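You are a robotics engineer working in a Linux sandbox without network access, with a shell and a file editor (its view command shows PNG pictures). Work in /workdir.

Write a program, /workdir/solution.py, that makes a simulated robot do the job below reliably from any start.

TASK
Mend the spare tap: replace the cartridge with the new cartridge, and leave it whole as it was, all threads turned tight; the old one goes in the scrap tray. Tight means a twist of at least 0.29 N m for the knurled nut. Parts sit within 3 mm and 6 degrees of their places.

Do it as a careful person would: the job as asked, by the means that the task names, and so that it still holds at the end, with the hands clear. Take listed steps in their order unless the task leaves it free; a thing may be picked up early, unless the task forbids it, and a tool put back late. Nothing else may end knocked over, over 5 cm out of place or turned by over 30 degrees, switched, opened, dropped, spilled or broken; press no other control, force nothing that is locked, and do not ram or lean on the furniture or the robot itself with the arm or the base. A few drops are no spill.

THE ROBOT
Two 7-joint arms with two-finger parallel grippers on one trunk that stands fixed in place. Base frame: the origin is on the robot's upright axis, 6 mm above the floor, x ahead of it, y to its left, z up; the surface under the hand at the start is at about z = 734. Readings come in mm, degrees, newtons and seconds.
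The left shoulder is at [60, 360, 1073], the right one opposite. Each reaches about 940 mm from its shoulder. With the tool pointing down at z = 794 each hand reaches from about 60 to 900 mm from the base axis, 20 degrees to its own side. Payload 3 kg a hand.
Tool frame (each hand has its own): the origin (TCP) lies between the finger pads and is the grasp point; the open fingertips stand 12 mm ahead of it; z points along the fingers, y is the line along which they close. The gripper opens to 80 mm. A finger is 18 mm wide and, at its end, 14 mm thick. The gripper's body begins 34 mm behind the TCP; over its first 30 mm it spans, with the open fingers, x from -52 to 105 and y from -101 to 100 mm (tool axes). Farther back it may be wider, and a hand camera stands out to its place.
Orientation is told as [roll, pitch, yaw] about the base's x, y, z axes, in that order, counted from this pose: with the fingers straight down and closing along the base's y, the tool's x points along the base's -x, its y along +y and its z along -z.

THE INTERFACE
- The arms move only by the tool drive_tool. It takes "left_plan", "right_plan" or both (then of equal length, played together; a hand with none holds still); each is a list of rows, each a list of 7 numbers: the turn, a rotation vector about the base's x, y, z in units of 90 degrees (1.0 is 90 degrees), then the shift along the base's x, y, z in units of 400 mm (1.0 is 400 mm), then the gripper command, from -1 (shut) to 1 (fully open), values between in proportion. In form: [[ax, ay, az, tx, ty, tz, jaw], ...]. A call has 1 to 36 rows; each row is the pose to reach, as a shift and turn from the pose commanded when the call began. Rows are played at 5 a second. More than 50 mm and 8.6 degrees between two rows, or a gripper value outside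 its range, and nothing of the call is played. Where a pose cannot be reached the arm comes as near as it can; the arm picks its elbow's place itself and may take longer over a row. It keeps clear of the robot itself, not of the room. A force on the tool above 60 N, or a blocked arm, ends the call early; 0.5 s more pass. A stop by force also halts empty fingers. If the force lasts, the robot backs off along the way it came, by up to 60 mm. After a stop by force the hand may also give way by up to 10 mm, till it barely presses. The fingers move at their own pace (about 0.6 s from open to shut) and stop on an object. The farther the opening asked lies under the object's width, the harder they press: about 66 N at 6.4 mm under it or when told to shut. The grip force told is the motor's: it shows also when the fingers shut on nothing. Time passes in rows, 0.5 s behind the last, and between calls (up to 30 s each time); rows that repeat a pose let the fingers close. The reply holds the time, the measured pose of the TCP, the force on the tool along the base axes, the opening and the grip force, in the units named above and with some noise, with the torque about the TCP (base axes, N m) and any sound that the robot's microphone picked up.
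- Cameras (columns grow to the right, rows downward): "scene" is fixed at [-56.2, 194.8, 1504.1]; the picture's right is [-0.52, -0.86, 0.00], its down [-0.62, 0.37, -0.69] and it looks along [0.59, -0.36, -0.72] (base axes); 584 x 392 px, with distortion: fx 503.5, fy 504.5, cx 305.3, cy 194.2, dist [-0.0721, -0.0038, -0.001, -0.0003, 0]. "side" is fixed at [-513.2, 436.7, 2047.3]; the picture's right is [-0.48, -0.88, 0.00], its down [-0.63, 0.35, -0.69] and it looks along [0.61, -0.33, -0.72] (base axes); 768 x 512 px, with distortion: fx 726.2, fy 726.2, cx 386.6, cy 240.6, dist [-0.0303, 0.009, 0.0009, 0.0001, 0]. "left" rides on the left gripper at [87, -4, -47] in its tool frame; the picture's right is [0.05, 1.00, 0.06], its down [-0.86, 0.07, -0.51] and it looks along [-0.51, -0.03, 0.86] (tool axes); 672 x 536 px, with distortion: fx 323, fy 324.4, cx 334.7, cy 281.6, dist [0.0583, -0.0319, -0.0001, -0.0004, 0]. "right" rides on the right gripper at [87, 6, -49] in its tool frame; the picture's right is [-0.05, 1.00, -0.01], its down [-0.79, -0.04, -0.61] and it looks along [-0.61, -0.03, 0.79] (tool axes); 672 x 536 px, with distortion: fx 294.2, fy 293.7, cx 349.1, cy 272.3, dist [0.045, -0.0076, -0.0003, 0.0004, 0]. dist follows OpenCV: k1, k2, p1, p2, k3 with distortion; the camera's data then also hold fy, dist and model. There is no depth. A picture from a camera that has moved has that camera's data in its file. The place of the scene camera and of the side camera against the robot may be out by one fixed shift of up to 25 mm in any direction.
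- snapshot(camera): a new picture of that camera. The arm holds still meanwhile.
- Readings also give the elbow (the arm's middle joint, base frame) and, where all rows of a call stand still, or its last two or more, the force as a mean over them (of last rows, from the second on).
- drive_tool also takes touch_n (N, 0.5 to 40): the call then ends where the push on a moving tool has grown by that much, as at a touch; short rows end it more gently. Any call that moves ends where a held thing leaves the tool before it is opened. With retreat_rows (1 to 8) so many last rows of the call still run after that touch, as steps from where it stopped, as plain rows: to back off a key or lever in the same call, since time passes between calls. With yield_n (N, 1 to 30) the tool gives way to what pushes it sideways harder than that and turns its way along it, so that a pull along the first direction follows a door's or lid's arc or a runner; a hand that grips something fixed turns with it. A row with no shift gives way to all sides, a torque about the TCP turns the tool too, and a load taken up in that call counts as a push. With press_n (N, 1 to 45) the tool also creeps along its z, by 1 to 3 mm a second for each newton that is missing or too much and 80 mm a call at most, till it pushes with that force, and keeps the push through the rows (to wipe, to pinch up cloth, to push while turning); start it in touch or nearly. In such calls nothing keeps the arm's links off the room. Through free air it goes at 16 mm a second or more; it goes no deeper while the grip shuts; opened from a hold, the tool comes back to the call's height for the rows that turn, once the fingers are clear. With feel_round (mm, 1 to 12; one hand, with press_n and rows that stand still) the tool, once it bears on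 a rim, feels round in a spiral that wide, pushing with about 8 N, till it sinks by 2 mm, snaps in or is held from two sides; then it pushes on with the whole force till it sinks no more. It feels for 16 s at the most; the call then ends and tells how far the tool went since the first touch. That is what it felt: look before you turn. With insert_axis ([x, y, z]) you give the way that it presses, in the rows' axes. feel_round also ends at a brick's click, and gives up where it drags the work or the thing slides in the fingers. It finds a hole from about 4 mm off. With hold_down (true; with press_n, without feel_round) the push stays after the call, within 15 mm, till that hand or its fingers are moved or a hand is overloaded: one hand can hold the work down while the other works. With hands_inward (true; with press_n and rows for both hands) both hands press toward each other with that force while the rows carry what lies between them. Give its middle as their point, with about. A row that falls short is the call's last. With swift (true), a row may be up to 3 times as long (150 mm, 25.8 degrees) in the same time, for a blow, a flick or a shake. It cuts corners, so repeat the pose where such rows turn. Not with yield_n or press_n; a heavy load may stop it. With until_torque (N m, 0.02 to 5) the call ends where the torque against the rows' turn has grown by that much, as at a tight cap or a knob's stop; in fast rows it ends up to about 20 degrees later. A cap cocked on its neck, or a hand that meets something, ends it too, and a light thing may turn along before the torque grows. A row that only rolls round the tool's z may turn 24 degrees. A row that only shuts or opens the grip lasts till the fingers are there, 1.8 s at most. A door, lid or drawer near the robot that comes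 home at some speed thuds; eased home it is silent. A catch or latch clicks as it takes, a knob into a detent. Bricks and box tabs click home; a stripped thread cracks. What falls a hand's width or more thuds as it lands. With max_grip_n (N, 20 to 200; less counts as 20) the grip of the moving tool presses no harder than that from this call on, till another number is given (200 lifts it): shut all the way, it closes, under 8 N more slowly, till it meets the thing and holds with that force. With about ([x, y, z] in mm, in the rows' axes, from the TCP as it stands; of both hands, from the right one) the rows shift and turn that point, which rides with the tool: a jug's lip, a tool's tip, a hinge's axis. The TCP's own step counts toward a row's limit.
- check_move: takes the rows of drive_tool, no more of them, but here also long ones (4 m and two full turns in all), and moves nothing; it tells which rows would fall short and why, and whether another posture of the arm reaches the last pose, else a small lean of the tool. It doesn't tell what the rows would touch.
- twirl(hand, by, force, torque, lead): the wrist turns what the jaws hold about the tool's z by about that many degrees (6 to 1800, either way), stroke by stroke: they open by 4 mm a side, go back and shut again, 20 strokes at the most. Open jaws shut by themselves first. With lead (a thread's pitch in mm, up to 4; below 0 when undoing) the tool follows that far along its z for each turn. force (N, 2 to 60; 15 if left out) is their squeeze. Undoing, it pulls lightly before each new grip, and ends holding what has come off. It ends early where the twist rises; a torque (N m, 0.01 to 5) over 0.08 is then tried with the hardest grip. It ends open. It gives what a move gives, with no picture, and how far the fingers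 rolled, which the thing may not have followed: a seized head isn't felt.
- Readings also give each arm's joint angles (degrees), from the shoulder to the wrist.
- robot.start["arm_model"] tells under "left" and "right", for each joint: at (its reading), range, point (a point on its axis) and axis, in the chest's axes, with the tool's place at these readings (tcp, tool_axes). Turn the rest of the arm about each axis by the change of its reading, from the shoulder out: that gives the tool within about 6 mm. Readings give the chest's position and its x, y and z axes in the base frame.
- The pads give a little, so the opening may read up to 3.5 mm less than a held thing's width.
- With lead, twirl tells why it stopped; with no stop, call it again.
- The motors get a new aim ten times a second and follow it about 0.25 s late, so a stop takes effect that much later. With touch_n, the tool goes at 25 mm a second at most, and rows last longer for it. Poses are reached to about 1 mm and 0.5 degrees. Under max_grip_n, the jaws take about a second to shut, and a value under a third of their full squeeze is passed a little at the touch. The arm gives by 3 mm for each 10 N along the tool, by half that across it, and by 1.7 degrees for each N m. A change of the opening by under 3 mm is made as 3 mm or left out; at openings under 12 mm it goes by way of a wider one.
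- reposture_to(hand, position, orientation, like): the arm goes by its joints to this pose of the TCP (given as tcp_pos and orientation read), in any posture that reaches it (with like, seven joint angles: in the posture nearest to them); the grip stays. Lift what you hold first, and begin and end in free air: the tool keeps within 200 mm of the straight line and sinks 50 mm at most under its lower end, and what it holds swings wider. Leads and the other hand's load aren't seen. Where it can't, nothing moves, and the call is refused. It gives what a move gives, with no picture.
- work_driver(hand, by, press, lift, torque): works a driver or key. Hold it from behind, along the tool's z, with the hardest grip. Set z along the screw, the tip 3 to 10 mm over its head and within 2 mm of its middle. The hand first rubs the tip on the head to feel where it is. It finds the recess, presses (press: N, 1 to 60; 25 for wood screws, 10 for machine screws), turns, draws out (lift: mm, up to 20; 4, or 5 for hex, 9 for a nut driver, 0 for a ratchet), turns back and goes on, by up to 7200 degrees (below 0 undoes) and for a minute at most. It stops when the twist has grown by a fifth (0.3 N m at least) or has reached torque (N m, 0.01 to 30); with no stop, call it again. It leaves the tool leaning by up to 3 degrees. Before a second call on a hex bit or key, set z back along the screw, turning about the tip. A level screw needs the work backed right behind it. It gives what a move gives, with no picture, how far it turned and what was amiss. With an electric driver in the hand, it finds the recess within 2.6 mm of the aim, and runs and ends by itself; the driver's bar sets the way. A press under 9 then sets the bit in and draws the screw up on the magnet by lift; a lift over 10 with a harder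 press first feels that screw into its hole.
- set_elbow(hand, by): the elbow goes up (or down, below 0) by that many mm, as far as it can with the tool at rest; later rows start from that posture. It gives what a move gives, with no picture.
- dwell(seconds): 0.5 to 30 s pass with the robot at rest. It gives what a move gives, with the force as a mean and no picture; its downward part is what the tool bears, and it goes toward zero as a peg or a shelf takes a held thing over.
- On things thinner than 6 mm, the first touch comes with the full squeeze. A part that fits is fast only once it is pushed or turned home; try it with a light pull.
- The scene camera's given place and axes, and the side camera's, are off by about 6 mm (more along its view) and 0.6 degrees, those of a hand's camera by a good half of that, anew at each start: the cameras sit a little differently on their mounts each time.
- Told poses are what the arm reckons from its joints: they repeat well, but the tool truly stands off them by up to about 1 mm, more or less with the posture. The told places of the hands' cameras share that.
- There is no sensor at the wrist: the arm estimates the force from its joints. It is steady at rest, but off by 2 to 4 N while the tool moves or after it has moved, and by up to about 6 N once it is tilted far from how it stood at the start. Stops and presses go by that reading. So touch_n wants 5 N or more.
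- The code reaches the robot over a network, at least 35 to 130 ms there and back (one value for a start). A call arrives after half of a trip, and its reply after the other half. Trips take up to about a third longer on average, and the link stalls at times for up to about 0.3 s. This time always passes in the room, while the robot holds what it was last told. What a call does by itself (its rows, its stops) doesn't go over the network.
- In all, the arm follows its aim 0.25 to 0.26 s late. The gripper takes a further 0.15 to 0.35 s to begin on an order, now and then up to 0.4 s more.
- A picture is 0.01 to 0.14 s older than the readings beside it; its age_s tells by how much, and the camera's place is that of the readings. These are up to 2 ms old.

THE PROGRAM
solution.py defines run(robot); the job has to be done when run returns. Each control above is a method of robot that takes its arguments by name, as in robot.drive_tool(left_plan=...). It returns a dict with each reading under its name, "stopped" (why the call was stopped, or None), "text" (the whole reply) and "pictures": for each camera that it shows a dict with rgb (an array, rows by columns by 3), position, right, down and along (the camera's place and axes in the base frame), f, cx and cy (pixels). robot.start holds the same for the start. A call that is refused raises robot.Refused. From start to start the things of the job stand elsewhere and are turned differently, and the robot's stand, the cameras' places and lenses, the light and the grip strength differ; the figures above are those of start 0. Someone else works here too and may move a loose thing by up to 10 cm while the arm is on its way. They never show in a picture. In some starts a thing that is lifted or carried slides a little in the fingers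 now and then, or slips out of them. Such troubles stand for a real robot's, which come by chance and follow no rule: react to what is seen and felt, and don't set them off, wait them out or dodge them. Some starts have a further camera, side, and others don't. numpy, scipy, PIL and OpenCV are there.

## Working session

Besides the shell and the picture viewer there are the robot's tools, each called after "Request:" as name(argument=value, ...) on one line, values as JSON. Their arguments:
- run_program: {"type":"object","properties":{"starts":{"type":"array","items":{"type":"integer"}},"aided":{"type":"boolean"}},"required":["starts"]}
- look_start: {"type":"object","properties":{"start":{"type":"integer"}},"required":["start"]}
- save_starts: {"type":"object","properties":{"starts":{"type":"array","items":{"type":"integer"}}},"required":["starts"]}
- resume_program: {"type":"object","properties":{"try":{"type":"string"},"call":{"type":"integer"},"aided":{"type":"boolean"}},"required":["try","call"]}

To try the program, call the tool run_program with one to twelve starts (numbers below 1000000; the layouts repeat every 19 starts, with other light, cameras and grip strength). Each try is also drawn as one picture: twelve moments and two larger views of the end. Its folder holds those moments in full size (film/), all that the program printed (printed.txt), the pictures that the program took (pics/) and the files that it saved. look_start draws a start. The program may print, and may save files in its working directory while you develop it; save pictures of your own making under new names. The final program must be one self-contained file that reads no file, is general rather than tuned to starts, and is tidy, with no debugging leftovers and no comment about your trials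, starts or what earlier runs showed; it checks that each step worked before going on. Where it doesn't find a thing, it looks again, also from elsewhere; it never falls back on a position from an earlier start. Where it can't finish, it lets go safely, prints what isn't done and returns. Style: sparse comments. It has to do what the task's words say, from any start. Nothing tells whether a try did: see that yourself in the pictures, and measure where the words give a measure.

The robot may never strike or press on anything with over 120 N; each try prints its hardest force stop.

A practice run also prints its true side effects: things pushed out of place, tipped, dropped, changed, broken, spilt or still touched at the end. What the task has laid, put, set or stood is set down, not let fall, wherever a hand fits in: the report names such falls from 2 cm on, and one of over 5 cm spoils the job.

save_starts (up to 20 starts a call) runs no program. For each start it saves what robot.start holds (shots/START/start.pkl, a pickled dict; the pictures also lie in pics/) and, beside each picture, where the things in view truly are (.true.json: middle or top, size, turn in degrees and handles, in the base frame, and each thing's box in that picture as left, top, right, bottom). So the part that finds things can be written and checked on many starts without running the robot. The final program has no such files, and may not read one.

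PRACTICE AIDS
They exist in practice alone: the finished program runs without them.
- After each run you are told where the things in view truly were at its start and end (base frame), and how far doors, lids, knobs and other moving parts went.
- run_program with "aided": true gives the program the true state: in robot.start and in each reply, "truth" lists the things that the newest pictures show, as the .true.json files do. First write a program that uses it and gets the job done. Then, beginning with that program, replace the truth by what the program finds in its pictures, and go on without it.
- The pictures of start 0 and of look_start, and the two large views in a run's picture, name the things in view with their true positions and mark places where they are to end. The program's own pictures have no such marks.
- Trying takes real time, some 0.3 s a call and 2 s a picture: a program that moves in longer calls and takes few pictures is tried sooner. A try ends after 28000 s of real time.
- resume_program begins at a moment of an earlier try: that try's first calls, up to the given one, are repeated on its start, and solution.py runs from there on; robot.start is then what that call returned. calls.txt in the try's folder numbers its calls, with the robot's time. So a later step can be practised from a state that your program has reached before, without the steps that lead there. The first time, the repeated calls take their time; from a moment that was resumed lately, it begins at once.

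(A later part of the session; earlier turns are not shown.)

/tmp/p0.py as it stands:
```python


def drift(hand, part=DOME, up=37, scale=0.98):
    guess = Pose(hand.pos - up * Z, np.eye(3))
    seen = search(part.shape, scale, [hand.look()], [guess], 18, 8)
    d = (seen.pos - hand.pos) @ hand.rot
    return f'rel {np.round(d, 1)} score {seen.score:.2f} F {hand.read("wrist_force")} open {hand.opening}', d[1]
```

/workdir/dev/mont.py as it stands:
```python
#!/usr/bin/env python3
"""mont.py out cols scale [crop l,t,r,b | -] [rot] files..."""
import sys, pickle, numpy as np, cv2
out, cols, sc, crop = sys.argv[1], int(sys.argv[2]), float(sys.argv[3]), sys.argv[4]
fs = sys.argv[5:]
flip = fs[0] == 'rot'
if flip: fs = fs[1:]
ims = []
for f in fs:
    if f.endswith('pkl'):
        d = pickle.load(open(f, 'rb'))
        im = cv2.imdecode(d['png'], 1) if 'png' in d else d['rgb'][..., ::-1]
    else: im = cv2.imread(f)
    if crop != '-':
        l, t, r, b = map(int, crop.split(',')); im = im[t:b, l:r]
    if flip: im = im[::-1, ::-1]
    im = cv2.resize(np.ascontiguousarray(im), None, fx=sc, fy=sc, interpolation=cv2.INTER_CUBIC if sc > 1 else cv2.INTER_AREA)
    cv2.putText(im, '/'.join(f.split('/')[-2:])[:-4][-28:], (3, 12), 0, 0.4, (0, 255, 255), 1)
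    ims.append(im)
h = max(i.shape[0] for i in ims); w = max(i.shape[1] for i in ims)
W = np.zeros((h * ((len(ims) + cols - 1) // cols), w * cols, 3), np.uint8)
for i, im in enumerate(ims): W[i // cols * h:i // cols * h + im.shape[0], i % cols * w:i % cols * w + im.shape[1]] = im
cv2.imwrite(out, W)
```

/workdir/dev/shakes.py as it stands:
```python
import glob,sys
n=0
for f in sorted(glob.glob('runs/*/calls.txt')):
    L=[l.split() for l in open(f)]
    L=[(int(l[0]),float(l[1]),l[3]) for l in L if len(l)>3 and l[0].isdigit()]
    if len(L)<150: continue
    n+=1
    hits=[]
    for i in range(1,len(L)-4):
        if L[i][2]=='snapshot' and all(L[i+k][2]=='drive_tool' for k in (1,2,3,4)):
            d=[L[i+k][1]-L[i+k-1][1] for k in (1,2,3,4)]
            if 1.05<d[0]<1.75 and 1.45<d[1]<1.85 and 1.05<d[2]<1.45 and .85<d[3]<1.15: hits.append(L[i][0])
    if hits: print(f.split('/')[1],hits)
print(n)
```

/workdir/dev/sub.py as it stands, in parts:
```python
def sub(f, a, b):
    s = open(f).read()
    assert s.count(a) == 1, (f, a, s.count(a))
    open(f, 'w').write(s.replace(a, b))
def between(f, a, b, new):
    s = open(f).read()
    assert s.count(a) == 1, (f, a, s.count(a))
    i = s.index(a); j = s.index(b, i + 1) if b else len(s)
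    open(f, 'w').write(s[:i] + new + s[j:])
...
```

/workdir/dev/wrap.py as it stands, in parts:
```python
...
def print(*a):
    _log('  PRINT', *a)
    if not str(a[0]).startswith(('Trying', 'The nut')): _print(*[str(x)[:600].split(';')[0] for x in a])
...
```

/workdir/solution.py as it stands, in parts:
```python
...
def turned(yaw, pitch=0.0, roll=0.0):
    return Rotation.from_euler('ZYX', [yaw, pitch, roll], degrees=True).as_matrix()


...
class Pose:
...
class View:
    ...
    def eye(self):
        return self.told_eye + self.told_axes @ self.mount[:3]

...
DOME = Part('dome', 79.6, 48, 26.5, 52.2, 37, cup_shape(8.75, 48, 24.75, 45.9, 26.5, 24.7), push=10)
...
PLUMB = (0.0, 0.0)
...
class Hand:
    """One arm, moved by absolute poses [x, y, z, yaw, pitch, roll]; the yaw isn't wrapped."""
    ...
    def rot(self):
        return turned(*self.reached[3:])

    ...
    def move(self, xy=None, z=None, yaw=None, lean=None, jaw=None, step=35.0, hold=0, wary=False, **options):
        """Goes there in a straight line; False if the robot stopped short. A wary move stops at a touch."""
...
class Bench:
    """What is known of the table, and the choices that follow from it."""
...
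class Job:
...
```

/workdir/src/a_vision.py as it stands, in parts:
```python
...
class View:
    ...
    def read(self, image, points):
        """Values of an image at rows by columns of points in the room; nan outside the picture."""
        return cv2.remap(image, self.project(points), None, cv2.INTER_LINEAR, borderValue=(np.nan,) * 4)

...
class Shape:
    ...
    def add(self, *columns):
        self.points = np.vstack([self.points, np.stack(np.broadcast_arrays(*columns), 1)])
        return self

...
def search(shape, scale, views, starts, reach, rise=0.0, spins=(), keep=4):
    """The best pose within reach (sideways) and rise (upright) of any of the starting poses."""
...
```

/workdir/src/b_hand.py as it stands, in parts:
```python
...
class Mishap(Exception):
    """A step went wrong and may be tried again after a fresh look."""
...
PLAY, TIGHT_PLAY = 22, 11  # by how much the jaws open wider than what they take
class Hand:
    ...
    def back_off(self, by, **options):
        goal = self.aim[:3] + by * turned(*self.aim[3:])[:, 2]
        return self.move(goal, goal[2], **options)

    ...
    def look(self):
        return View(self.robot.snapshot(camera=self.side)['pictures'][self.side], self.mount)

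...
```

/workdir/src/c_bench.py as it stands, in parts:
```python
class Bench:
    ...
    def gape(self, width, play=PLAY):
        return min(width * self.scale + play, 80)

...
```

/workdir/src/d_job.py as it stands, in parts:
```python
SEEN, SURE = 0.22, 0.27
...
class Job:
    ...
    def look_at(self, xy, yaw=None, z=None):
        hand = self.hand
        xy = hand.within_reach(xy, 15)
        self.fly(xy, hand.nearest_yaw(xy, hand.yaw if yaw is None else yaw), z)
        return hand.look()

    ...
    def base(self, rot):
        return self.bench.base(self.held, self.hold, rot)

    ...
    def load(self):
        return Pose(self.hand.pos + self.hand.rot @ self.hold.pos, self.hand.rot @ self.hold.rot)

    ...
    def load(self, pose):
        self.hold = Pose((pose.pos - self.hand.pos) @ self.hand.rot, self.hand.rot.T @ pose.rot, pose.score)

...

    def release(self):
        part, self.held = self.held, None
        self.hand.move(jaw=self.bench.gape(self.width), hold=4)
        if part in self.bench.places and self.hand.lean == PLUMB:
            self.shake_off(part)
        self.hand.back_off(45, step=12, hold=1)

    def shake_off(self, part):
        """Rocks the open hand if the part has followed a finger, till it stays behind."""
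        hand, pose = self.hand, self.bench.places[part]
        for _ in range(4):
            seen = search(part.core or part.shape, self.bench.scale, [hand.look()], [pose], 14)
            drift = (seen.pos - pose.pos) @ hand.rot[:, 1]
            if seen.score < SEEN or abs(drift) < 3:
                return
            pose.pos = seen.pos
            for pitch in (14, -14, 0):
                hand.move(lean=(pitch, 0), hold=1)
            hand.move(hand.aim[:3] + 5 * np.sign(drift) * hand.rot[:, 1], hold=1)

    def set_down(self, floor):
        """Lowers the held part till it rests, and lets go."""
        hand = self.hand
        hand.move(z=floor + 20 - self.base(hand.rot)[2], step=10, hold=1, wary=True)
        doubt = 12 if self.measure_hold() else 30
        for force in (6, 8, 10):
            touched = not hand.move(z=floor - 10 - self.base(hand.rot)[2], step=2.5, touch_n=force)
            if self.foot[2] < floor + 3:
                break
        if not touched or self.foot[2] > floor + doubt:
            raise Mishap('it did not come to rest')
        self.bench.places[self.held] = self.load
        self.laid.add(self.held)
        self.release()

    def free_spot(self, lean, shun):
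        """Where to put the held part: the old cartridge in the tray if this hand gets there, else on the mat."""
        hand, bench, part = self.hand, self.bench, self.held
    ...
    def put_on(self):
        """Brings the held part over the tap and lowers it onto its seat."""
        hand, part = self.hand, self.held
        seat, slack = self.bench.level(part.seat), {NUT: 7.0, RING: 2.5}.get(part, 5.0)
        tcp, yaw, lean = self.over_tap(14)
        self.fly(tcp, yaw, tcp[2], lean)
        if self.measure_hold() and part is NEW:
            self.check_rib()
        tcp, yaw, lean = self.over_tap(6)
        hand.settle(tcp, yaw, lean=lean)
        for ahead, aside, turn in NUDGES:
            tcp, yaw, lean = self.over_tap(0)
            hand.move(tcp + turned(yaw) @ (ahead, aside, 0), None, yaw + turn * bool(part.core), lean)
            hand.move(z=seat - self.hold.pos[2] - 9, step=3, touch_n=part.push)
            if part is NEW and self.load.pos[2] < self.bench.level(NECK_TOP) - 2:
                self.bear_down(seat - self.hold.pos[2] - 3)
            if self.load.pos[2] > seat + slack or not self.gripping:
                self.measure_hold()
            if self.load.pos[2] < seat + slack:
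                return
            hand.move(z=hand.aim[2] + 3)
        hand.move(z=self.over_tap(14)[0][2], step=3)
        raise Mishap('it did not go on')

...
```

View /workdir/my/s3.png

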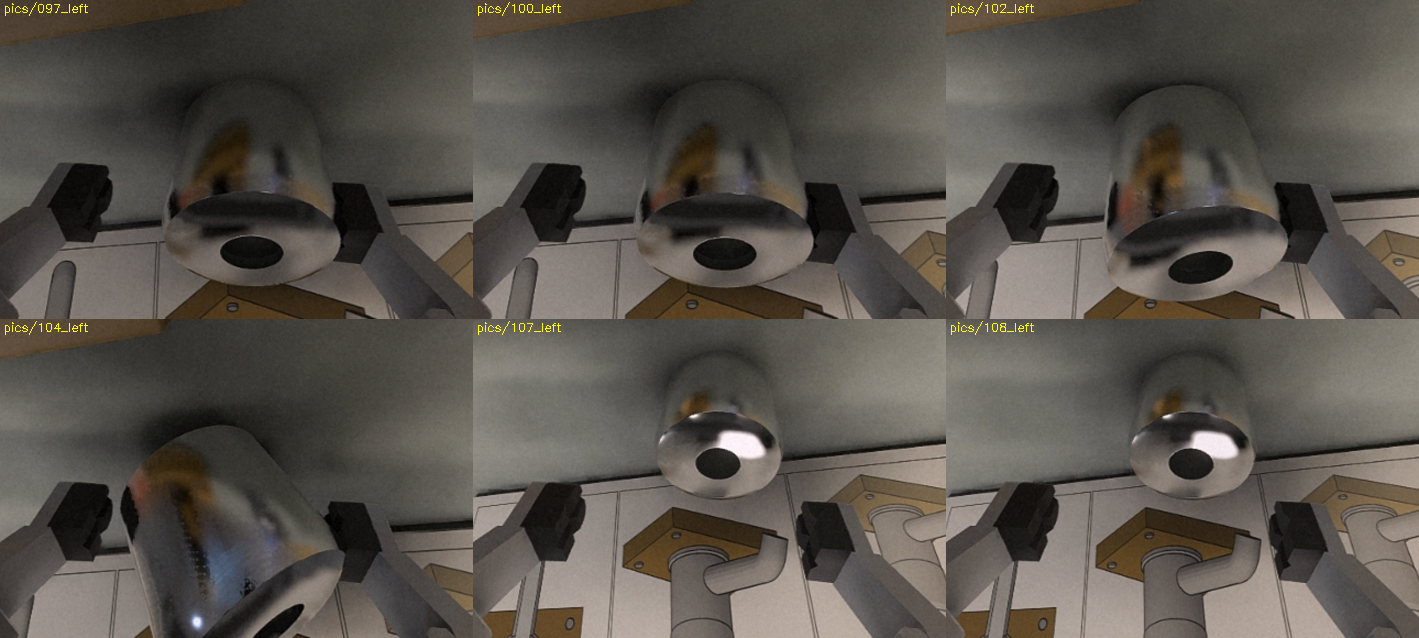

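```bash
cd /workdir && cat > /tmp/p.py <<'E'


def run(robot):
    hand = Hand(robot, 'left')
    t, d = drift(hand); print('start', hand.pos, t)
    s = np.sign(d)
    side = s * hand.rot[:, 1]
    home, jaw = hand.aim[:3].copy(), hand.jaw
    def test(name):
        hand.move(hand.aim[:3] + 6 * side, home[2], lean=PLUMB, hold=1)
        t, d = drift(hand); print(name, t)
        return s * d < 9.5
    hand.move(jaw=0, hold=8, max_grip_n=20)
    print(hand.opening)
    hand.move(jaw=jaw, hold=4)
    if test('reclamp'): return
    hand.move(z=home[2] - 2.5, hold=1)
    for k in range(3):
        hand.move(hand.aim[:3] - 3 * side, step=1.5, hold=2)
        print('push', drift(hand)[0])
    if test('push'): return
    for roll in (10, -10):
        hand.move(z=home[2] - 2 - 36 * s * np.sin(np.radians(roll)), lean=(0, roll), hold=2)
        print('roll', roll, drift(hand)[0])
        if test('roll'): return
E
cat src/[a-z]_*.py /tmp/p0.py /tmp/p.py > solution.py
```

```text
(no output)
```

Request:
resume_program(try="060_start2068", call=77)

```text
start 2068: the program ran to its end; ended at 174 s after 22 calls; force stops 0; side effects: the hand isn't clear of mx dome; picture: runs/062_start2068/film.png
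truly, at the start (base frame, mm): new cartridge middle [398.0, 258.0, 787.0], turned 142.0 degrees; cover dome middle [454.0, 110.0, 851.0], turned -83.0 degrees; mixer handle middle [422.0, 106.0, 892.0], turned -83.0 degrees; scrap top [512.0, -29.0, 753.0], turned -97.0 degrees; scrap tray middle [512.0, -29.0, 761.0], turned -97.0 degrees; palm brush middle [504.0, -183.0, 783.0], turned -33.0 degrees; cream gift box right inner wall middle [478.0, 518.0, 750.0], turned to 0.0 degrees (shut 90.0, open 0.0); cream gift box right wall top middle [460.0, 544.0, 750.0], turned to 0.0 degrees (shut 90.0, open 0.0); spare tap leaflet middle [693.0, 237.0, 882.0], turned -82.0 degrees; cream gift box right front ear middle [368.0, 531.0, 750.0], turned to -0.0 degrees (shut 90.0, open 0.0); cream gift box right outer wall middle [442.0, 571.0, 750.0], turned to -0.0 degrees (shut 90.0, open 0.0); pink pump head middle [551.0, -244.0, 760.0], turned -88.0 degrees; pink soap bottle middle [670.0, -184.0, 798.0], turned -109.0 degrees; cream gift box right back ear middle [507.0, 625.0, 750.0], turned to 0.0 degrees (shut 90.0, open 0.0)
truly, at the end (base frame, mm): new cartridge middle [398.0, 258.0, 787.0], turned 142.0 degrees; knurled nut middle [454.0, 110.0, 850.0], turned -119.0 degrees; cover dome middle [553.0, 184.0, 773.0], turned -97.0 degrees; mixer handle middle [455.0, 263.0, 765.0], turned -155.0 degrees; cartridge middle [453.0, 110.0, 854.0], turned -83.0 degrees; scrap top [512.0, -29.0, 753.0], turned -97.0 degrees; spare tap leaflet middle [693.0, 237.0, 882.0], turned -82.0 degrees; scrap tray middle [512.0, -29.0, 761.0], turned -97.0 degrees; cream gift box right inner wall middle [478.0, 518.0, 750.0], turned to 0.0 degrees (shut 90.0, open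 0.0); palm brush middle [504.0, -183.0, 783.0], turned -33.0 degrees; pink soap bottle middle [670.0, -184.0, 798.0], turned -109.0 degrees; cream gift box right front ear middle [368.0, 531.0, 750.0], turned to -0.0 degrees (shut 90.0, open 0.0); pink pump head middle [551.0, -244.0, 760.0], turned -88.0 degrees; drip grid middle [495.0, -515.0, 759.0], turned -108.0 degrees
truly, parts that move: cream gift box right inner wall turns from 90 (shut) to 0 (open) degrees: 0 at the start, 0 to 0 on the way, 0 at the end; cream gift box right wall top turns from 90 (shut) to 0 (open) degrees: 0 at the start, 0 to 0 on the way, 0 at the end; cream gift box right front ear turns from 90 (shut) to 0 (open) degrees: -0 at the start, -0 to -0 on the way, -0 at the end; cream gift box right outer wall turns from 90 (shut) to 0 (open) degrees: -0 at the start, -0 to -0 on the way, -0 at the end; cream gift box right back ear turns from 90 (shut) to 0 (open) degrees: 0 at the start, 0 to 0 on the way, 0 at the end
start [551.8 161.4 787. ] rel [ -4.4  12.5 -41.6] score 0.37 F [-0.1 -1.2  0.3] open 73.8
51.7
reclamp rel [ -5.8  12.3 -41.1] score 0.37 F [-0.2  0.   2.5] open 73.8
push rel [ -5.2  12.2 -41.1] score 0.37 F [1.3 1.9 5.3] open 73.8
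push rel [ -5.3  12.4 -41.2] score 0.38 F [1.7 1.7 6.4] open 73.8
push rel [ -5.5  12.2 -41.4] score 0.37 F [ 2.2 -0.3  5.1] open 73.8
push rel [ -5.3  12.3 -41.2] score 0.37 F [0.4 0.1 0.9] open 73.8
roll 10 rel [ -5.7   5.  -35.8] score 0.41 F [ 1.8 -0.8  4.5] open 73.8
roll rel [ -6.2  12.2 -41. ] score 0.39 F [-0.1 -0.2  2.7] open 73.8
roll -10 rel [  7.3  20.1 -41.3] score 0.14 F [ 2.3 -1.5  3. ] open 73.8
roll rel [ -5.7   9.8 -40.7] score 0.38 F [-0.1  0.5  0.9] open 73.8
```

```bash
cd /workdir && python3 dev/mont.py my/s3.png 3 1.1 130,200,560,490 $(ls runs/062_start2068/pics/*_left.png | tail -6)
```

```text
(no output)
```

View /workdir/my/s3.png

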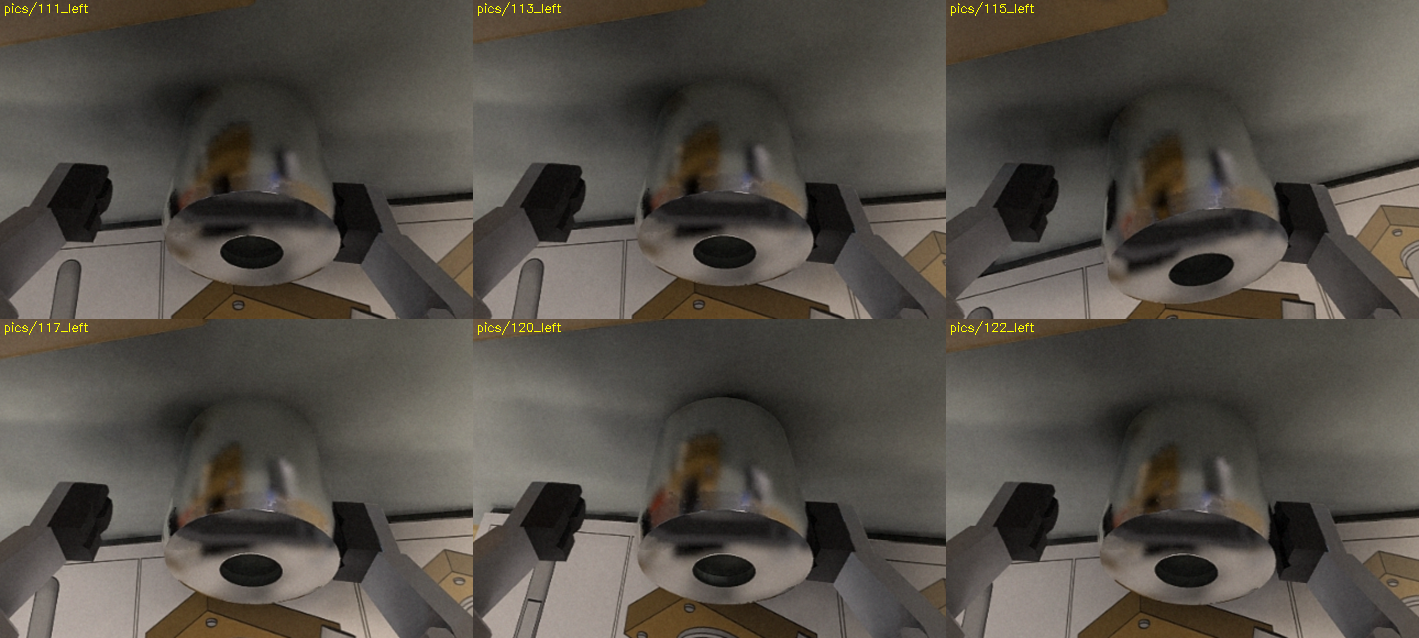

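```bash
cd /workdir && cat dev/sub.py && python3 - <<'E'
exec(open('/workdir/dev/sub.py').read())
between(J, "    def release(self):", "    def set_down(self, floor):", '''    def release(self):
        part, self.held = self.held, None
        self.hand.move(jaw=self.bench.gape(self.width), hold=4)
        if part in self.bench.places:
            self.shake_off(part)
        self.hand.back_off(45, step=12, hold=1)

    def shake_off(self, part):
        """Rocks a part that has followed a finger, and then tips it too, till it stays behind."""
        hand = self.hand
        home, (pitch, roll), height = hand.aim[:3], hand.lean, -self.bench.base(part, self.hold, hand.rot)[2]
        for tip in (0, 0.45, 0.5, 0.55):
            seen = search(part.core or part.shape, self.bench.scale, [hand.look()], [self.load], 14)
            drift = (seen.pos - self.load.pos) @ hand.rot[:, 1]
            if seen.score < SEEN or abs(drift) < PLAY / 3:
                return
            self.bench.places[part], aside = seen, np.sign(drift) * hand.rot[:, 1]
            for rock in (14, -14, 0):
                hand.move(home, home[2], lean=(pitch + rock, roll), hold=1, wary=(pitch, roll) != PLUMB)
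            for goal in [home + tip * height * (aside - 0.4 * Z), home] * bool(tip) + [home + 7 * aside]:
                hand.move(goal, goal[2], step=2, hold=1, wary=True)

    def confirm_empty(self, part):
        """Feels whether a part that was let go has come along all the same, and holds it if so."""
        self.hand.move(jaw=max(self.width * self.bench.scale - 10, 0), hold=6)
        if self.gripping:
            self.held = part
            self.bench.places.pop(part)
            raise Mishap('it clung to a finger')
        self.hand.move(jaw=self.bench.gape(self.width))

''')
sub(J, """        self.laid.add(self.held)
        self.release()
""", """        self.release()
        self.confirm_empty(part)
        self.laid.add(part)
""")
sub(J, """        self.bench.places[self.held] = self.load
""", """        self.bench.places[part] = self.load
""")
sub(J, """        hand = self.hand
        hand.move(z=floor + 20""", """        hand, part = self.hand, self.held
        hand.move(z=floor + 20""")
E
grep -n -A20 "def set_down" src/d_job.py; cat runs/060_start2062/printed.txt; wc -l runs/060_start2062/calls.txt
```

```text
def sub(f, a, b):
    s = open(f).read()
    assert s.count(a) == 1, (f, a, s.count(a))
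    open(f, 'w').write(s.replace(a, b))
def between(f, a, b, new):
    s = open(f).read()
    assert s.count(a) == 1, (f, a, s.count(a))
    i = s.index(a); j = s.index(b, i + 1) if b else len(s)
    open(f, 'w').write(s[:i] + new + s[j:])
H, B, J, V = ('/workdir/src/' + n for n in ('b_hand.py', 'c_bench.py', 'd_job.py', 'a_vision.py'))
344:    def set_down(self, floor):
345-        """Lowers the held part till it rests, and lets go."""
346-        hand, part = self.hand, self.held
347-        hand.move(z=floor + 20 - self.base(hand.rot)[2], step=10, hold=1, wary=True)
348-        doubt = 12 if self.measure_hold() else 30
349-        for force in (6, 8, 10):
350-            touched = not hand.move(z=floor - 10 - self.base(hand.rot)[2], step=2.5, touch_n=force)
351-            if self.foot[2] < floor + 3:
352-                break
353-        if not touched or self.foot[2] > floor + doubt:
354-            raise Mishap('it did not come to rest')
355-        self.bench.places[part] = self.load
356-        self.release()
357-        self.confirm_empty(part)
358-        self.laid.add(part)
359-
360-    def free_spot(self, lean, shun):
361-        """Where to put the held part: the old cartridge in the tray if this hand gets there, else on the mat."""
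362-        hand, bench, part = self.hand, self.bench, self.held
363-        hands = [hand] + [self.helper] * (part is OLD) + [self.fitter]
364-        for spots, merit in [bench.tray_spots(hand)] * (part is OLD) + [bench.mat_spots(hands, part, shun)]:
Trying to take off the handle: it slipped out of the fingers.
Trying to fit the ring: it slipped out of the fingers.
The nut is tightened with 0.91 N m.
Trying to fit the handle: it did not come to rest.
Trying to fit the handle: it did not come to rest.
Trying to fit the handle: it did not come to rest.
Trying to fit the handle: it slipped out of the fingers.
The tap is mended.
499 runs/060_start2062/calls.txt
```

View /workdir/runs/060_start2062/film.png

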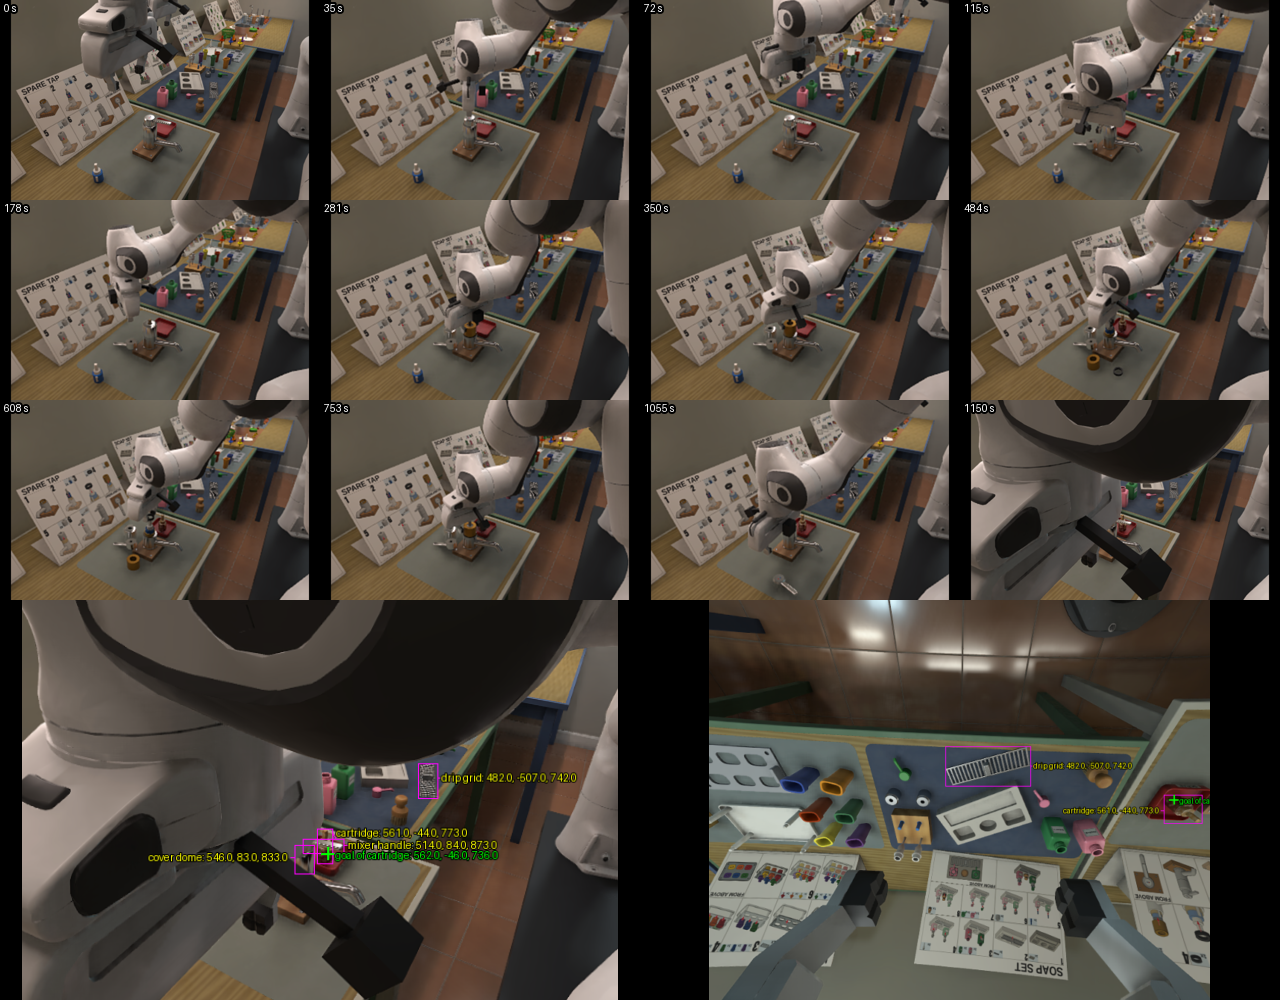

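```bash
cd /workdir && python3 dev/mont.py my/s4.png 6 0.38 - $(ls runs/060_start2062/pics/*_left.png | tail -30 | head -24); awk '$1>=375 && $1<465 {printf "%s:%.1f%s ", $1, $2-p, substr($4,1,1)} {p=$2}' runs/060_start2062/calls.txt
```

```text
375:1.6d 376:0.8d 377:5.9d 378:1.8d 379:1.6d 380:1.1d 381:0.1s 382:1.0d 383:2.2d 384:0.1s 385:3.8d 386:0.1s 387:3.8d 388:0.1s 389:30.1c 390:0.1c 391:0.8d 392:3.6d 393:2.0d 394:5.1d 395:1.0d 396:1.0d 397:3.0d 398:2.0d 399:2.0d 400:0.9c 401:5.1d 402:2.2d 403:2.6d 404:2.0d 405:5.7d 406:2.0d 407:0.1s 408:2.2d 409:0.9c 410:7.4d 411:2.0d 412:1.3d 413:2.1d 414:5.1d 415:2.0d 416:0.1s 417:4.6d 418:0.8c 419:7.3d 420:2.0d 421:1.7d 422:2.0d 423:5.2d 424:2.0d 425:0.1s 426:2.4d 427:0.8c 428:1.8d 429:1.4d 430:1.4d 431:1.4d 432:4.1d 433:2.0d 434:1.6d 435:1.0d 436:0.1s 437:2.2d 438:0.1s 439:3.3d 440:0.1s 441:31.6d 442:0.8d 443:1.1d 444:0.1s 445:2.8d 446:0.1s 447:2.8d 448:0.1s 449:2.8d 450:0.1s 451:2.3d 452:0.1s 453:3.9d 454:0.1s 455:3.8d 456:0.1s 457:31.6d 458:0.1s 459:3.8d 460:0.1s 461:3.8d 462:0.1s 463:34.8d 464:5.8d 
```

View /workdir/my/s4.png

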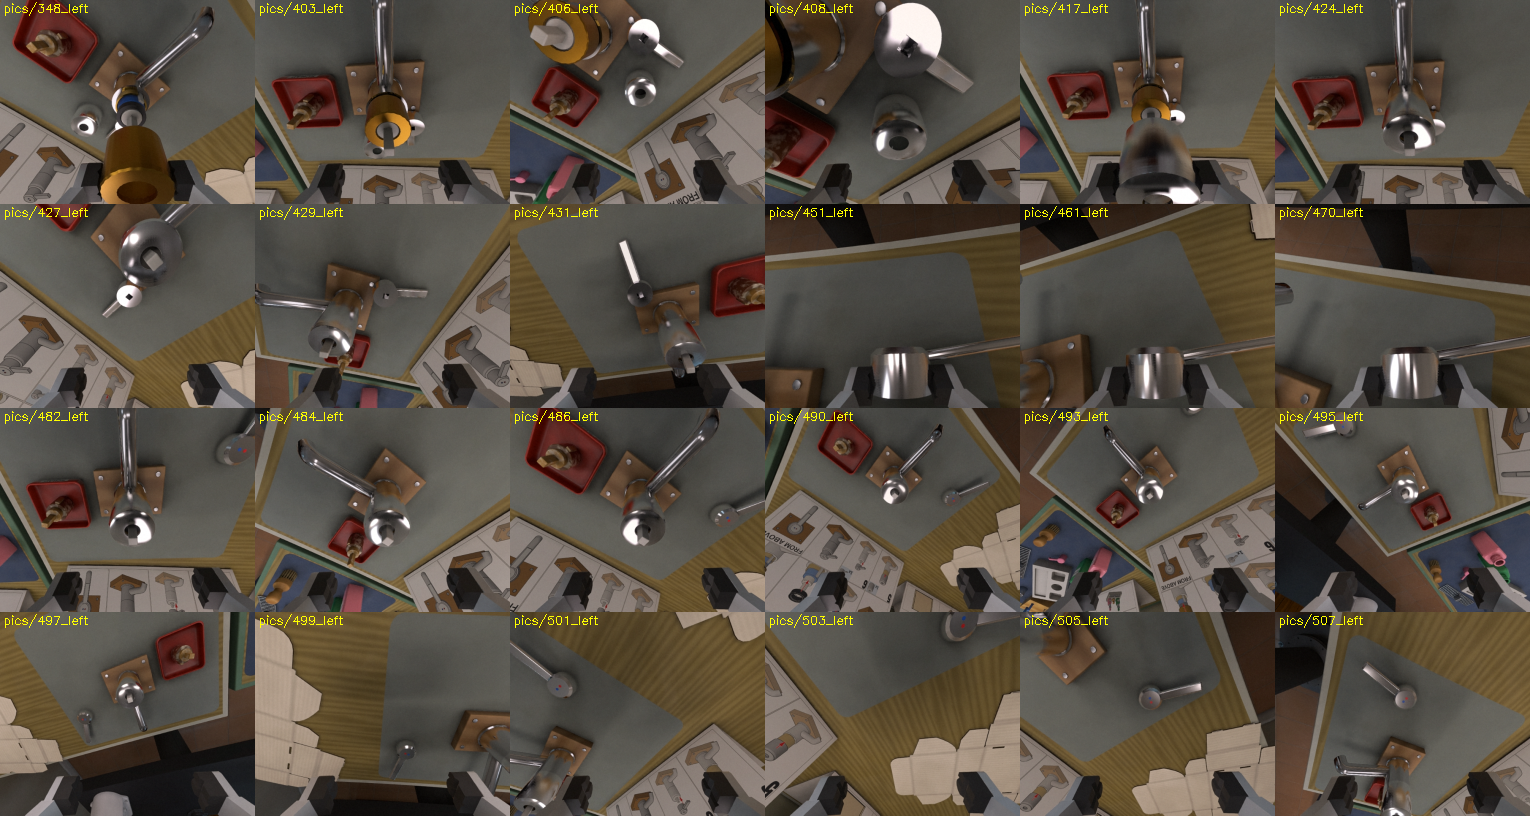

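```bash
cd /workdir && cat > /tmp/p.py <<'E'


def run(robot):
    hand = Hand(robot, 'left')
    hand.lean = tuple(hand.aim[4:]); hand.jaw = 0
    print(robot.start['stopped'], hand.reached, hand.read('wrist_force'), hand.opening)
    ok = hand.move(z=hand.aim[2] - 30, step=2.5, touch_n=6)
    print(ok, hand.reached, hand.read('wrist_force'), hand.opening)
    hand.look()
E
cat src/[a-z]_*.py /tmp/p.py > solution.py
```

```text
(no output)
```

Request:
resume_program(try="060_start2062", call=408)

```text
start 2062: the program ran to its end; ended at 895 s after 2 calls; force stops 0; side effects: mx handle is still touched; picture: runs/063_start2062/film.png
truly, at the start (base frame, mm): new cartridge middle [618.0, 300.0, 769.0], turned -148.0 degrees; cover dome middle [546.0, 83.0, 833.0], turned -91.0 degrees; mixer handle middle [514.0, 84.0, 873.0], turned -91.0 degrees; scrap top [562.0, -46.0, 736.0], turned -91.0 degrees; pink soap bottle middle [659.0, -227.0, 781.0], turned -76.0 degrees; green soap bottle middle [655.0, -316.0, 781.0], turned -91.0 degrees; scrap tray middle [562.0, -46.0, 743.0], turned -91.0 degrees; palm brush middle [477.0, -266.0, 767.0], turned -121.0 degrees; cream gift box right inner wall middle [406.0, 429.0, 733.0], turned to 0.0 degrees (shut 90.0, open 0.0); cream gift box right wall top middle [417.0, 459.0, 733.0], turned to 0.0 degrees (shut 90.0, open 0.0)
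truly, at the end (base frame, mm): new cartridge middle [545.0, 83.0, 835.0], turned -91.0 degrees; cover dome middle [546.0, 83.0, 833.0], turned -91.0 degrees; mixer handle middle [494.0, 257.0, 748.0], turned -76.0 degrees; cartridge middle [561.0, -44.0, 773.0], turned -109.0 degrees; scrap top [562.0, -46.0, 736.0], turned -91.0 degrees; cream gift box right inner wall middle [406.0, 429.0, 733.0], turned to 0.0 degrees (shut 90.0, open 0.0); cream gift box right lid wing middle [595.0, 450.0, 733.0], turned to 0.0 degrees (shut 90.0, open 0.0); cream gift box right back ear middle [510.0, 468.0, 733.0], turned to 0.0 degrees (shut 90.0, open 0.0); cream gift box right wall top middle [417.0, 459.0, 733.0], turned to 0.0 degrees (shut 90.0, open 0.0); scrap tray middle [562.0, -46.0, 743.0], turned -91.0 degrees; cream gift box right outer wall middle [428.0, 490.0, 733.0], turned to -0.0 degrees (shut 90.0, open 0.0); cream gift box right front ear middle [351.0, 525.0, 733.0], turned to -0.0 degrees (shut 90.0, open 0.0); cream gift box lid middle [629.0, 548.0, 733.0], turned to -0.0 degrees (shut 90.0, open 0.0); cream gift box back wall middle [550.0, 576.0, 733.0], turned to -0.0 degrees (shut 90.0, open 0.0); cream gift box tuck flap middle [704.0, 520.0, 733.0], turned to -0.0 degrees (shut 90.0, open 0.0); spare tap leaflet middle [853.0, 109.0, 864.0], turned -95.0 degrees
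truly, parts that move: cream gift box right inner wall turns from 90 (shut) to 0 (open) degrees: 0 at the start, 0 to 0 on the way, 0 at the end; cream gift box right wall top turns from 90 (shut) to 0 (open) degrees: 0 at the start, 0 to 0 on the way, 0 at the end; cream gift box right back ear turns from 90 (shut) to 0 (open) degrees: 0 at the start, 0 to 0 on the way, 0 at the end; cream gift box right outer wall turns from 90 (shut) to 0 (open) degrees: -0 at the start, -0 to -0 on the way, -0 at the end; cream gift box right lid wing turns from 90 (shut) to 0 (open) degrees: 0 at the start, 0 to 0 on the way, 0 at the end; cream gift box right front ear turns from 90 (shut) to 0 (open) degrees: -0 at the start, -0 to -0 on the way, -0 at the end; cream gift box tuck flap turns from 90 (shut) to 0 (open) degrees: -0 at the start, -0 to -0 on the way, -0 at the end; cream gift box lid turns from 90 (shut) to 0 (open) degrees: -0 at the start, -0 to -0 on the way, -0 at the end
None [510.  225.4 768.9  -4.3  47.6  -8.6] [ 1.4 -0.3 -0.7] 39.2
False [509.5 225.3 754.7  -4.3  47.6  -8.6] [2.7 0.  1.3] 39.2
```

```bash
cd /workdir && python3 - <<'E'
exec(open('/workdir/dev/sub.py').read())
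sub(J, "hand.move(z=floor - 10 - self.base", "hand.move(z=floor - 35 - self.base")
E
cat > /tmp/p.py <<'E'


def run(robot):
    job = Job(robot)
    hand = job.hand
    job.bench = Bench(Pose(np.array([454, 110, 750.5]), turned(7)), 0.98)
    job.width, job.held = DOME.width, DOME
    hand.jaw = 0
    job.load = search(DOME.shape, 0.98, [hand.look()], [Pose(hand.pos - 37 * Z, np.eye(3))], 10, 8)
    job.bench.places[DOME] = job.load
    plain = search
    def logged(*a, **k):
        seen = plain(*a, **k)
        print('seen', np.round((seen.pos - job.load.pos) @ hand.rot, 1), round(seen.score, 2), hand.pos)
        return seen
    globals()['search'] = logged
    move = hand.move
    def moved(*a, **k):
        ok = move(*a, **k)
        print(int(ok), hand.read('wrist_force'), hand.opening, end='; ')
        return ok
    hand.move = moved
    job.release()
    job.confirm_empty(DOME)
    hand.look()
E
cat src/[a-z]_*.py /tmp/p.py > solution.py
```

```text
(no output)
```

Request:
resume_program(try="060_start2068", call=76)

```text
start 2068: the program ran to its end; ended at 182 s after 26 calls; force stops 0; side effects: none; picture: runs/064_start2068/film.png
truly, at the start (base frame, mm): new cartridge middle [398.0, 258.0, 787.0], turned 142.0 degrees; cover dome middle [454.0, 110.0, 851.0], turned -83.0 degrees; mixer handle middle [422.0, 106.0, 892.0], turned -83.0 degrees; scrap top [512.0, -29.0, 753.0], turned -97.0 degrees; scrap tray middle [512.0, -29.0, 761.0], turned -97.0 degrees; palm brush middle [504.0, -183.0, 783.0], turned -33.0 degrees; cream gift box right inner wall middle [478.0, 518.0, 750.0], turned to 0.0 degrees (shut 90.0, open 0.0); cream gift box right wall top middle [460.0, 544.0, 750.0], turned to 0.0 degrees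 (shut 90.0, open 0.0); spare tap leaflet middle [693.0, 237.0, 882.0], turned -82.0 degrees; cream gift box right front ear middle [368.0, 531.0, 750.0], turned to -0.0 degrees (shut 90.0, open 0.0); cream gift box right outer wall middle [442.0, 571.0, 750.0], turned to -0.0 degrees (shut 90.0, open 0.0); pink pump head middle [551.0, -244.0, 760.0], turned -88.0 degrees; pink soap bottle middle [670.0, -184.0, 798.0], turned -109.0 degrees; cream gift box right back ear middle [507.0, 625.0, 750.0], turned to 0.0 degrees (shut 90.0, open 0.0)
truly, at the end (base frame, mm): new cartridge middle [398.0, 258.0, 787.0], turned 142.0 degrees; knurled nut middle [454.0, 110.0, 850.0], turned -119.0 degrees; cover dome middle [553.0, 178.0, 773.0], turned -96.0 degrees; mixer handle middle [455.0, 263.0, 765.0], turned -155.0 degrees; cartridge middle [453.0, 110.0, 854.0], turned -83.0 degrees; scrap top [512.0, -29.0, 753.0], turned -97.0 degrees; spare tap leaflet middle [693.0, 237.0, 882.0], turned -82.0 degrees; scrap tray middle [512.0, -29.0, 761.0], turned -97.0 degrees; palm brush middle [504.0, -183.0, 783.0], turned -33.0 degrees; cream gift box right inner wall middle [478.0, 518.0, 750.0], turned to 0.0 degrees (shut 90.0, open 0.0); pink soap bottle middle [670.0, -184.0, 798.0], turned -109.0 degrees; cream gift box right front ear middle [368.0, 531.0, 750.0], turned to -0.0 degrees (shut 90.0, open 0.0); pink pump head middle [551.0, -244.0, 760.0], turned -88.0 degrees; drip grid middle [495.0, -515.0, 759.0], turned -108.0 degrees
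truly, parts that move: cream gift box right inner wall turns from 90 (shut) to 0 (open) degrees: 0 at the start, 0 to 0 on the way, 0 at the end; cream gift box right wall top turns from 90 (shut) to 0 (open) degrees: 0 at the start, 0 to 0 on the way, 0 at the end; cream gift box right front ear turns from 90 (shut) to 0 (open) degrees: -0 at the start, -0 to -0 on the way, -0 at the end; cream gift box right outer wall turns from 90 (shut) to 0 (open) degrees: -0 at the start, -0 to -0 on the way, -0 at the end; cream gift box right back ear turns from 90 (shut) to 0 (open) degrees: 0 at the start, 0 to 0 on the way, 0 at the end; cream gift box front wall turns from 90 (shut) to 0 (open) degrees: 0 at the start, 0 to 0 on the way, 0 at the end
1 [ 1.3 -1.3  1.1] 72.6; seen [ 0.4 10.5 -0. ] 0.37 [552.1 161.6 787. ]
1 [-0.6  0.3  4.7] 72.6; 1 [ 1.3 -0.8  8.4] 72.6; 1 [1.  1.3 0.2] 72.6; 1 [ 1.3 -1.9  1.7] 72.6; seen [ 1.1 10.5 -0. ] 0.36 [551.9 168.7 786.8]
1 [2.  1.3 6.2] 72.6; 1 [0.9 0.8 7.2] 72.6; 1 [-0.6 -0.2  1.7] 72.6; 1 [ 1.2 -2.6 12.8] 72.6; 1 [ 0.5 -0.4  0.1] 72.6; 1 [ 1.2 -0.4  0.8] 72.6; seen [ 1.6 11.  -0. ] 0.36 [552.1 168.6 786.8]
1 [0.8 0.  6.6] 72.8; 1 [ 0.9 -0.3  4.7] 72.6; 1 [-0.3 -1.3  1.2] 72.6; 0 [0.1 0.3 7. ] 72.6; 1 [0.8 0.7 5.6] 72.8; 1 [ 0.5 -0.7  5.2] 72.6; seen [-1.2 10.8  0. ] 0.14 [553.3 167.3 786.6]
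1 [-0.7  0.4  1.9] 72.6; 1 [-0.7  0.3  1.8] 40.6; 1 [-0.7  0.4  1.8] 72.6;
```

```bash
cd /workdir && python3 dev/mont.py my/s3.png 3 1.0 130,200,560,490 $(ls runs/064_start2068/pics/*_left.png | tail -3)
```

```text
(no output)
```

View /workdir/my/s3.png

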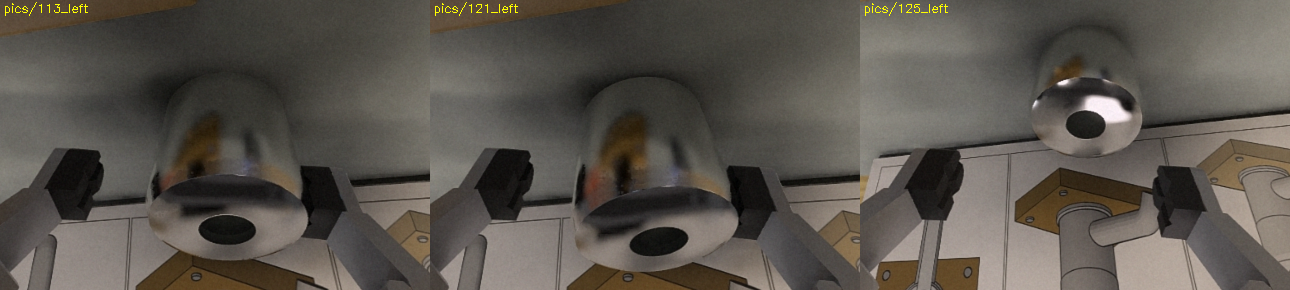

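```bash
cd /workdir && python3 - <<'E'
exec(open('/workdir/dev/sub.py').read())
between(J, "    def shake_off(self, part):", "    def confirm_empty(self, part):", '''    def shake_off(self, part):
        """Rocks a part that has followed a finger, and then tips it too, till it stays behind."""
        hand, wary = self.hand, self.hand.lean != PLUMB
        home, (pitch, roll), height = hand.aim[:3], hand.lean, -self.bench.base(part, self.hold, hand.rot)[2]
        for tip in (0, 0.52, 0.58, 0.64):
            seen = search(part.core or part.shape, self.bench.scale, [hand.look()], [self.load], 14)
            drift = (seen.pos - self.load.pos) @ hand.rot[:, 1]
            if seen.score < SEEN or abs(drift) < PLAY / 3:
                return
            self.bench.places[part], aside = seen, np.sign(drift) * hand.rot[:, 1]
            for rock in (14, -14, 0):
                hand.move(home, home[2], lean=(pitch + rock, roll), hold=1, wary=wary)
            for goal in [home + tip * height * (aside - 0.4 * Z), home] * bool(tip) + [home + 7 * aside]:
                hand.move(goal, goal[2], step=1.5, hold=4, wary=wary)

''')
E
cat src/[a-z]_*.py /tmp/p.py > solution.py
```

```text
(no output)
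```

Request:
resume_program(try="060_start2068", call=76)

```text
start 2068: the program ran to its end; ended at 191 s after 26 calls; force stops 0; side effects: none; picture: runs/065_start2068/film.png
truly, at the start (base frame, mm): new cartridge middle [398.0, 258.0, 787.0], turned 142.0 degrees; cover dome middle [454.0, 110.0, 851.0], turned -83.0 degrees; mixer handle middle [422.0, 106.0, 892.0], turned -83.0 degrees; scrap top [512.0, -29.0, 753.0], turned -97.0 degrees; scrap tray middle [512.0, -29.0, 761.0], turned -97.0 degrees; palm brush middle [504.0, -183.0, 783.0], turned -33.0 degrees; cream gift box right inner wall middle [478.0, 518.0, 750.0], turned to 0.0 degrees (shut 90.0, open 0.0); cream gift box right wall top middle [460.0, 544.0, 750.0], turned to 0.0 degrees (shut 90.0, open 0.0); spare tap leaflet middle [693.0, 237.0, 882.0], turned -82.0 degrees; cream gift box right front ear middle [368.0, 531.0, 750.0], turned to -0.0 degrees (shut 90.0, open 0.0); cream gift box right outer wall middle [442.0, 571.0, 750.0], turned to -0.0 degrees (shut 90.0, open 0.0); pink pump head middle [551.0, -244.0, 760.0], turned -88.0 degrees; pink soap bottle middle [670.0, -184.0, 798.0], turned -109.0 degrees; cream gift box right back ear middle [507.0, 625.0, 750.0], turned to 0.0 degrees (shut 90.0, open 0.0)
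truly, at the end (base frame, mm): new cartridge middle [398.0, 258.0, 787.0], turned 142.0 degrees; knurled nut middle [454.0, 110.0, 850.0], turned -119.0 degrees; cover dome middle [556.0, 168.0, 773.0], turned -98.0 degrees; mixer handle middle [455.0, 263.0, 765.0], turned -155.0 degrees; cartridge middle [453.0, 110.0, 854.0], turned -83.0 degrees; scrap top [512.0, -29.0, 753.0], turned -97.0 degrees; spare tap leaflet middle [693.0, 237.0, 882.0], turned -82.0 degrees; scrap tray middle [512.0, -29.0, 761.0], turned -97.0 degrees; palm brush middle [504.0, -183.0, 783.0], turned -33.0 degrees; cream gift box right inner wall middle [478.0, 518.0, 750.0], turned to 0.0 degrees (shut 90.0, open 0.0); pink soap bottle middle [670.0, -184.0, 798.0], turned -109.0 degrees; cream gift box right front ear middle [368.0, 531.0, 750.0], turned to -0.0 degrees (shut 90.0, open 0.0); pink pump head middle [551.0, -244.0, 760.0], turned -88.0 degrees; drip grid middle [495.0, -515.0, 759.0], turned -108.0 degrees
truly, parts that move: cream gift box right inner wall turns from 90 (shut) to 0 (open) degrees: 0 at the start, 0 to 0 on the way, 0 at the end; cream gift box right wall top turns from 90 (shut) to 0 (open) degrees: 0 at the start, 0 to 0 on the way, 0 at the end; cream gift box right front ear turns from 90 (shut) to 0 (open) degrees: -0 at the start, -0 to -0 on the way, -0 at the end; cream gift box right outer wall turns from 90 (shut) to 0 (open) degrees: -0 at the start, -0 to -0 on the way, -0 at the end; cream gift box right back ear turns from 90 (shut) to 0 (open) degrees: 0 at the start, 0 to 0 on the way, 0 at the end
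1 [ 1.2 -1.3  1.2] 72.6; seen [ 0.3 10.6 -0. ] 0.36 [552.1 161.6 787. ]
1 [-0.2  1.7  4.6] 72.6; 1 [ 1.4 -0.9  6.7] 72.6; 1 [ 1.2 -1.   0.3] 72.6; 1 [ 0.8 -0.4  1. ] 72.6; seen [ 0.5 10.9 -0. ] 0.37 [552.4 168.8 787. ]
1 [ 0.8 -0.4  7. ] 72.8; 1 [ 0.7 -1.9  7.5] 72.6; 1 [ 1.1 -2.6  1.5] 72.6; 1 [ 1.8  1.7 14.8] 73.0; 1 [-1.6 -0.5  2.2] 72.6; 1 [-1.1  0.   1.9] 72.6; seen [ 0.7 10.2 -0. ] 0.37 [551.8 168.9 787.1]
1 [ 0.9 -0.6  1.7] 72.6; 1 [ 2.4 -0.4  1.9] 72.6; 1 [ 1.2 -0.6  1.1] 72.6; 1 [ 1.7 -3.3  8.7] 72.8; 1 [-0.2 -1.4  0.4] 72.6; 1 [ 1.1 -0.3  3.9] 72.6; seen [4.  0.4 0. ] 0.36 [552.4 168.7 787.3]
1 [ 0.9 -1.6  0.4] 72.6; 1 [ 1.  -1.5  0.5] 40.6; 1 [ 0.9 -1.5  0.3] 72.6;
```

```bash
cd /workdir && cp -r src dev/old/src14 && cat > /tmp/p.py <<'E'


_plain, _skipped = Job.shake_off, set()


def _shake(self, part):
    if part in _skipped:
        return _plain(self, part)
    _skipped.add(part)
    seen = search(part.core or part.shape, self.bench.scale, [self.hand.look()], [self.load], 14)
    print(part.name, 'drift', round((seen.pos - self.load.pos) @ self.hand.rot[:, 1], 1), round(seen.score, 2))


Job.shake_off = _shake
E
cat src/[a-z]_*.py /tmp/p.py > solution.py
```

```text
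(no output)
```

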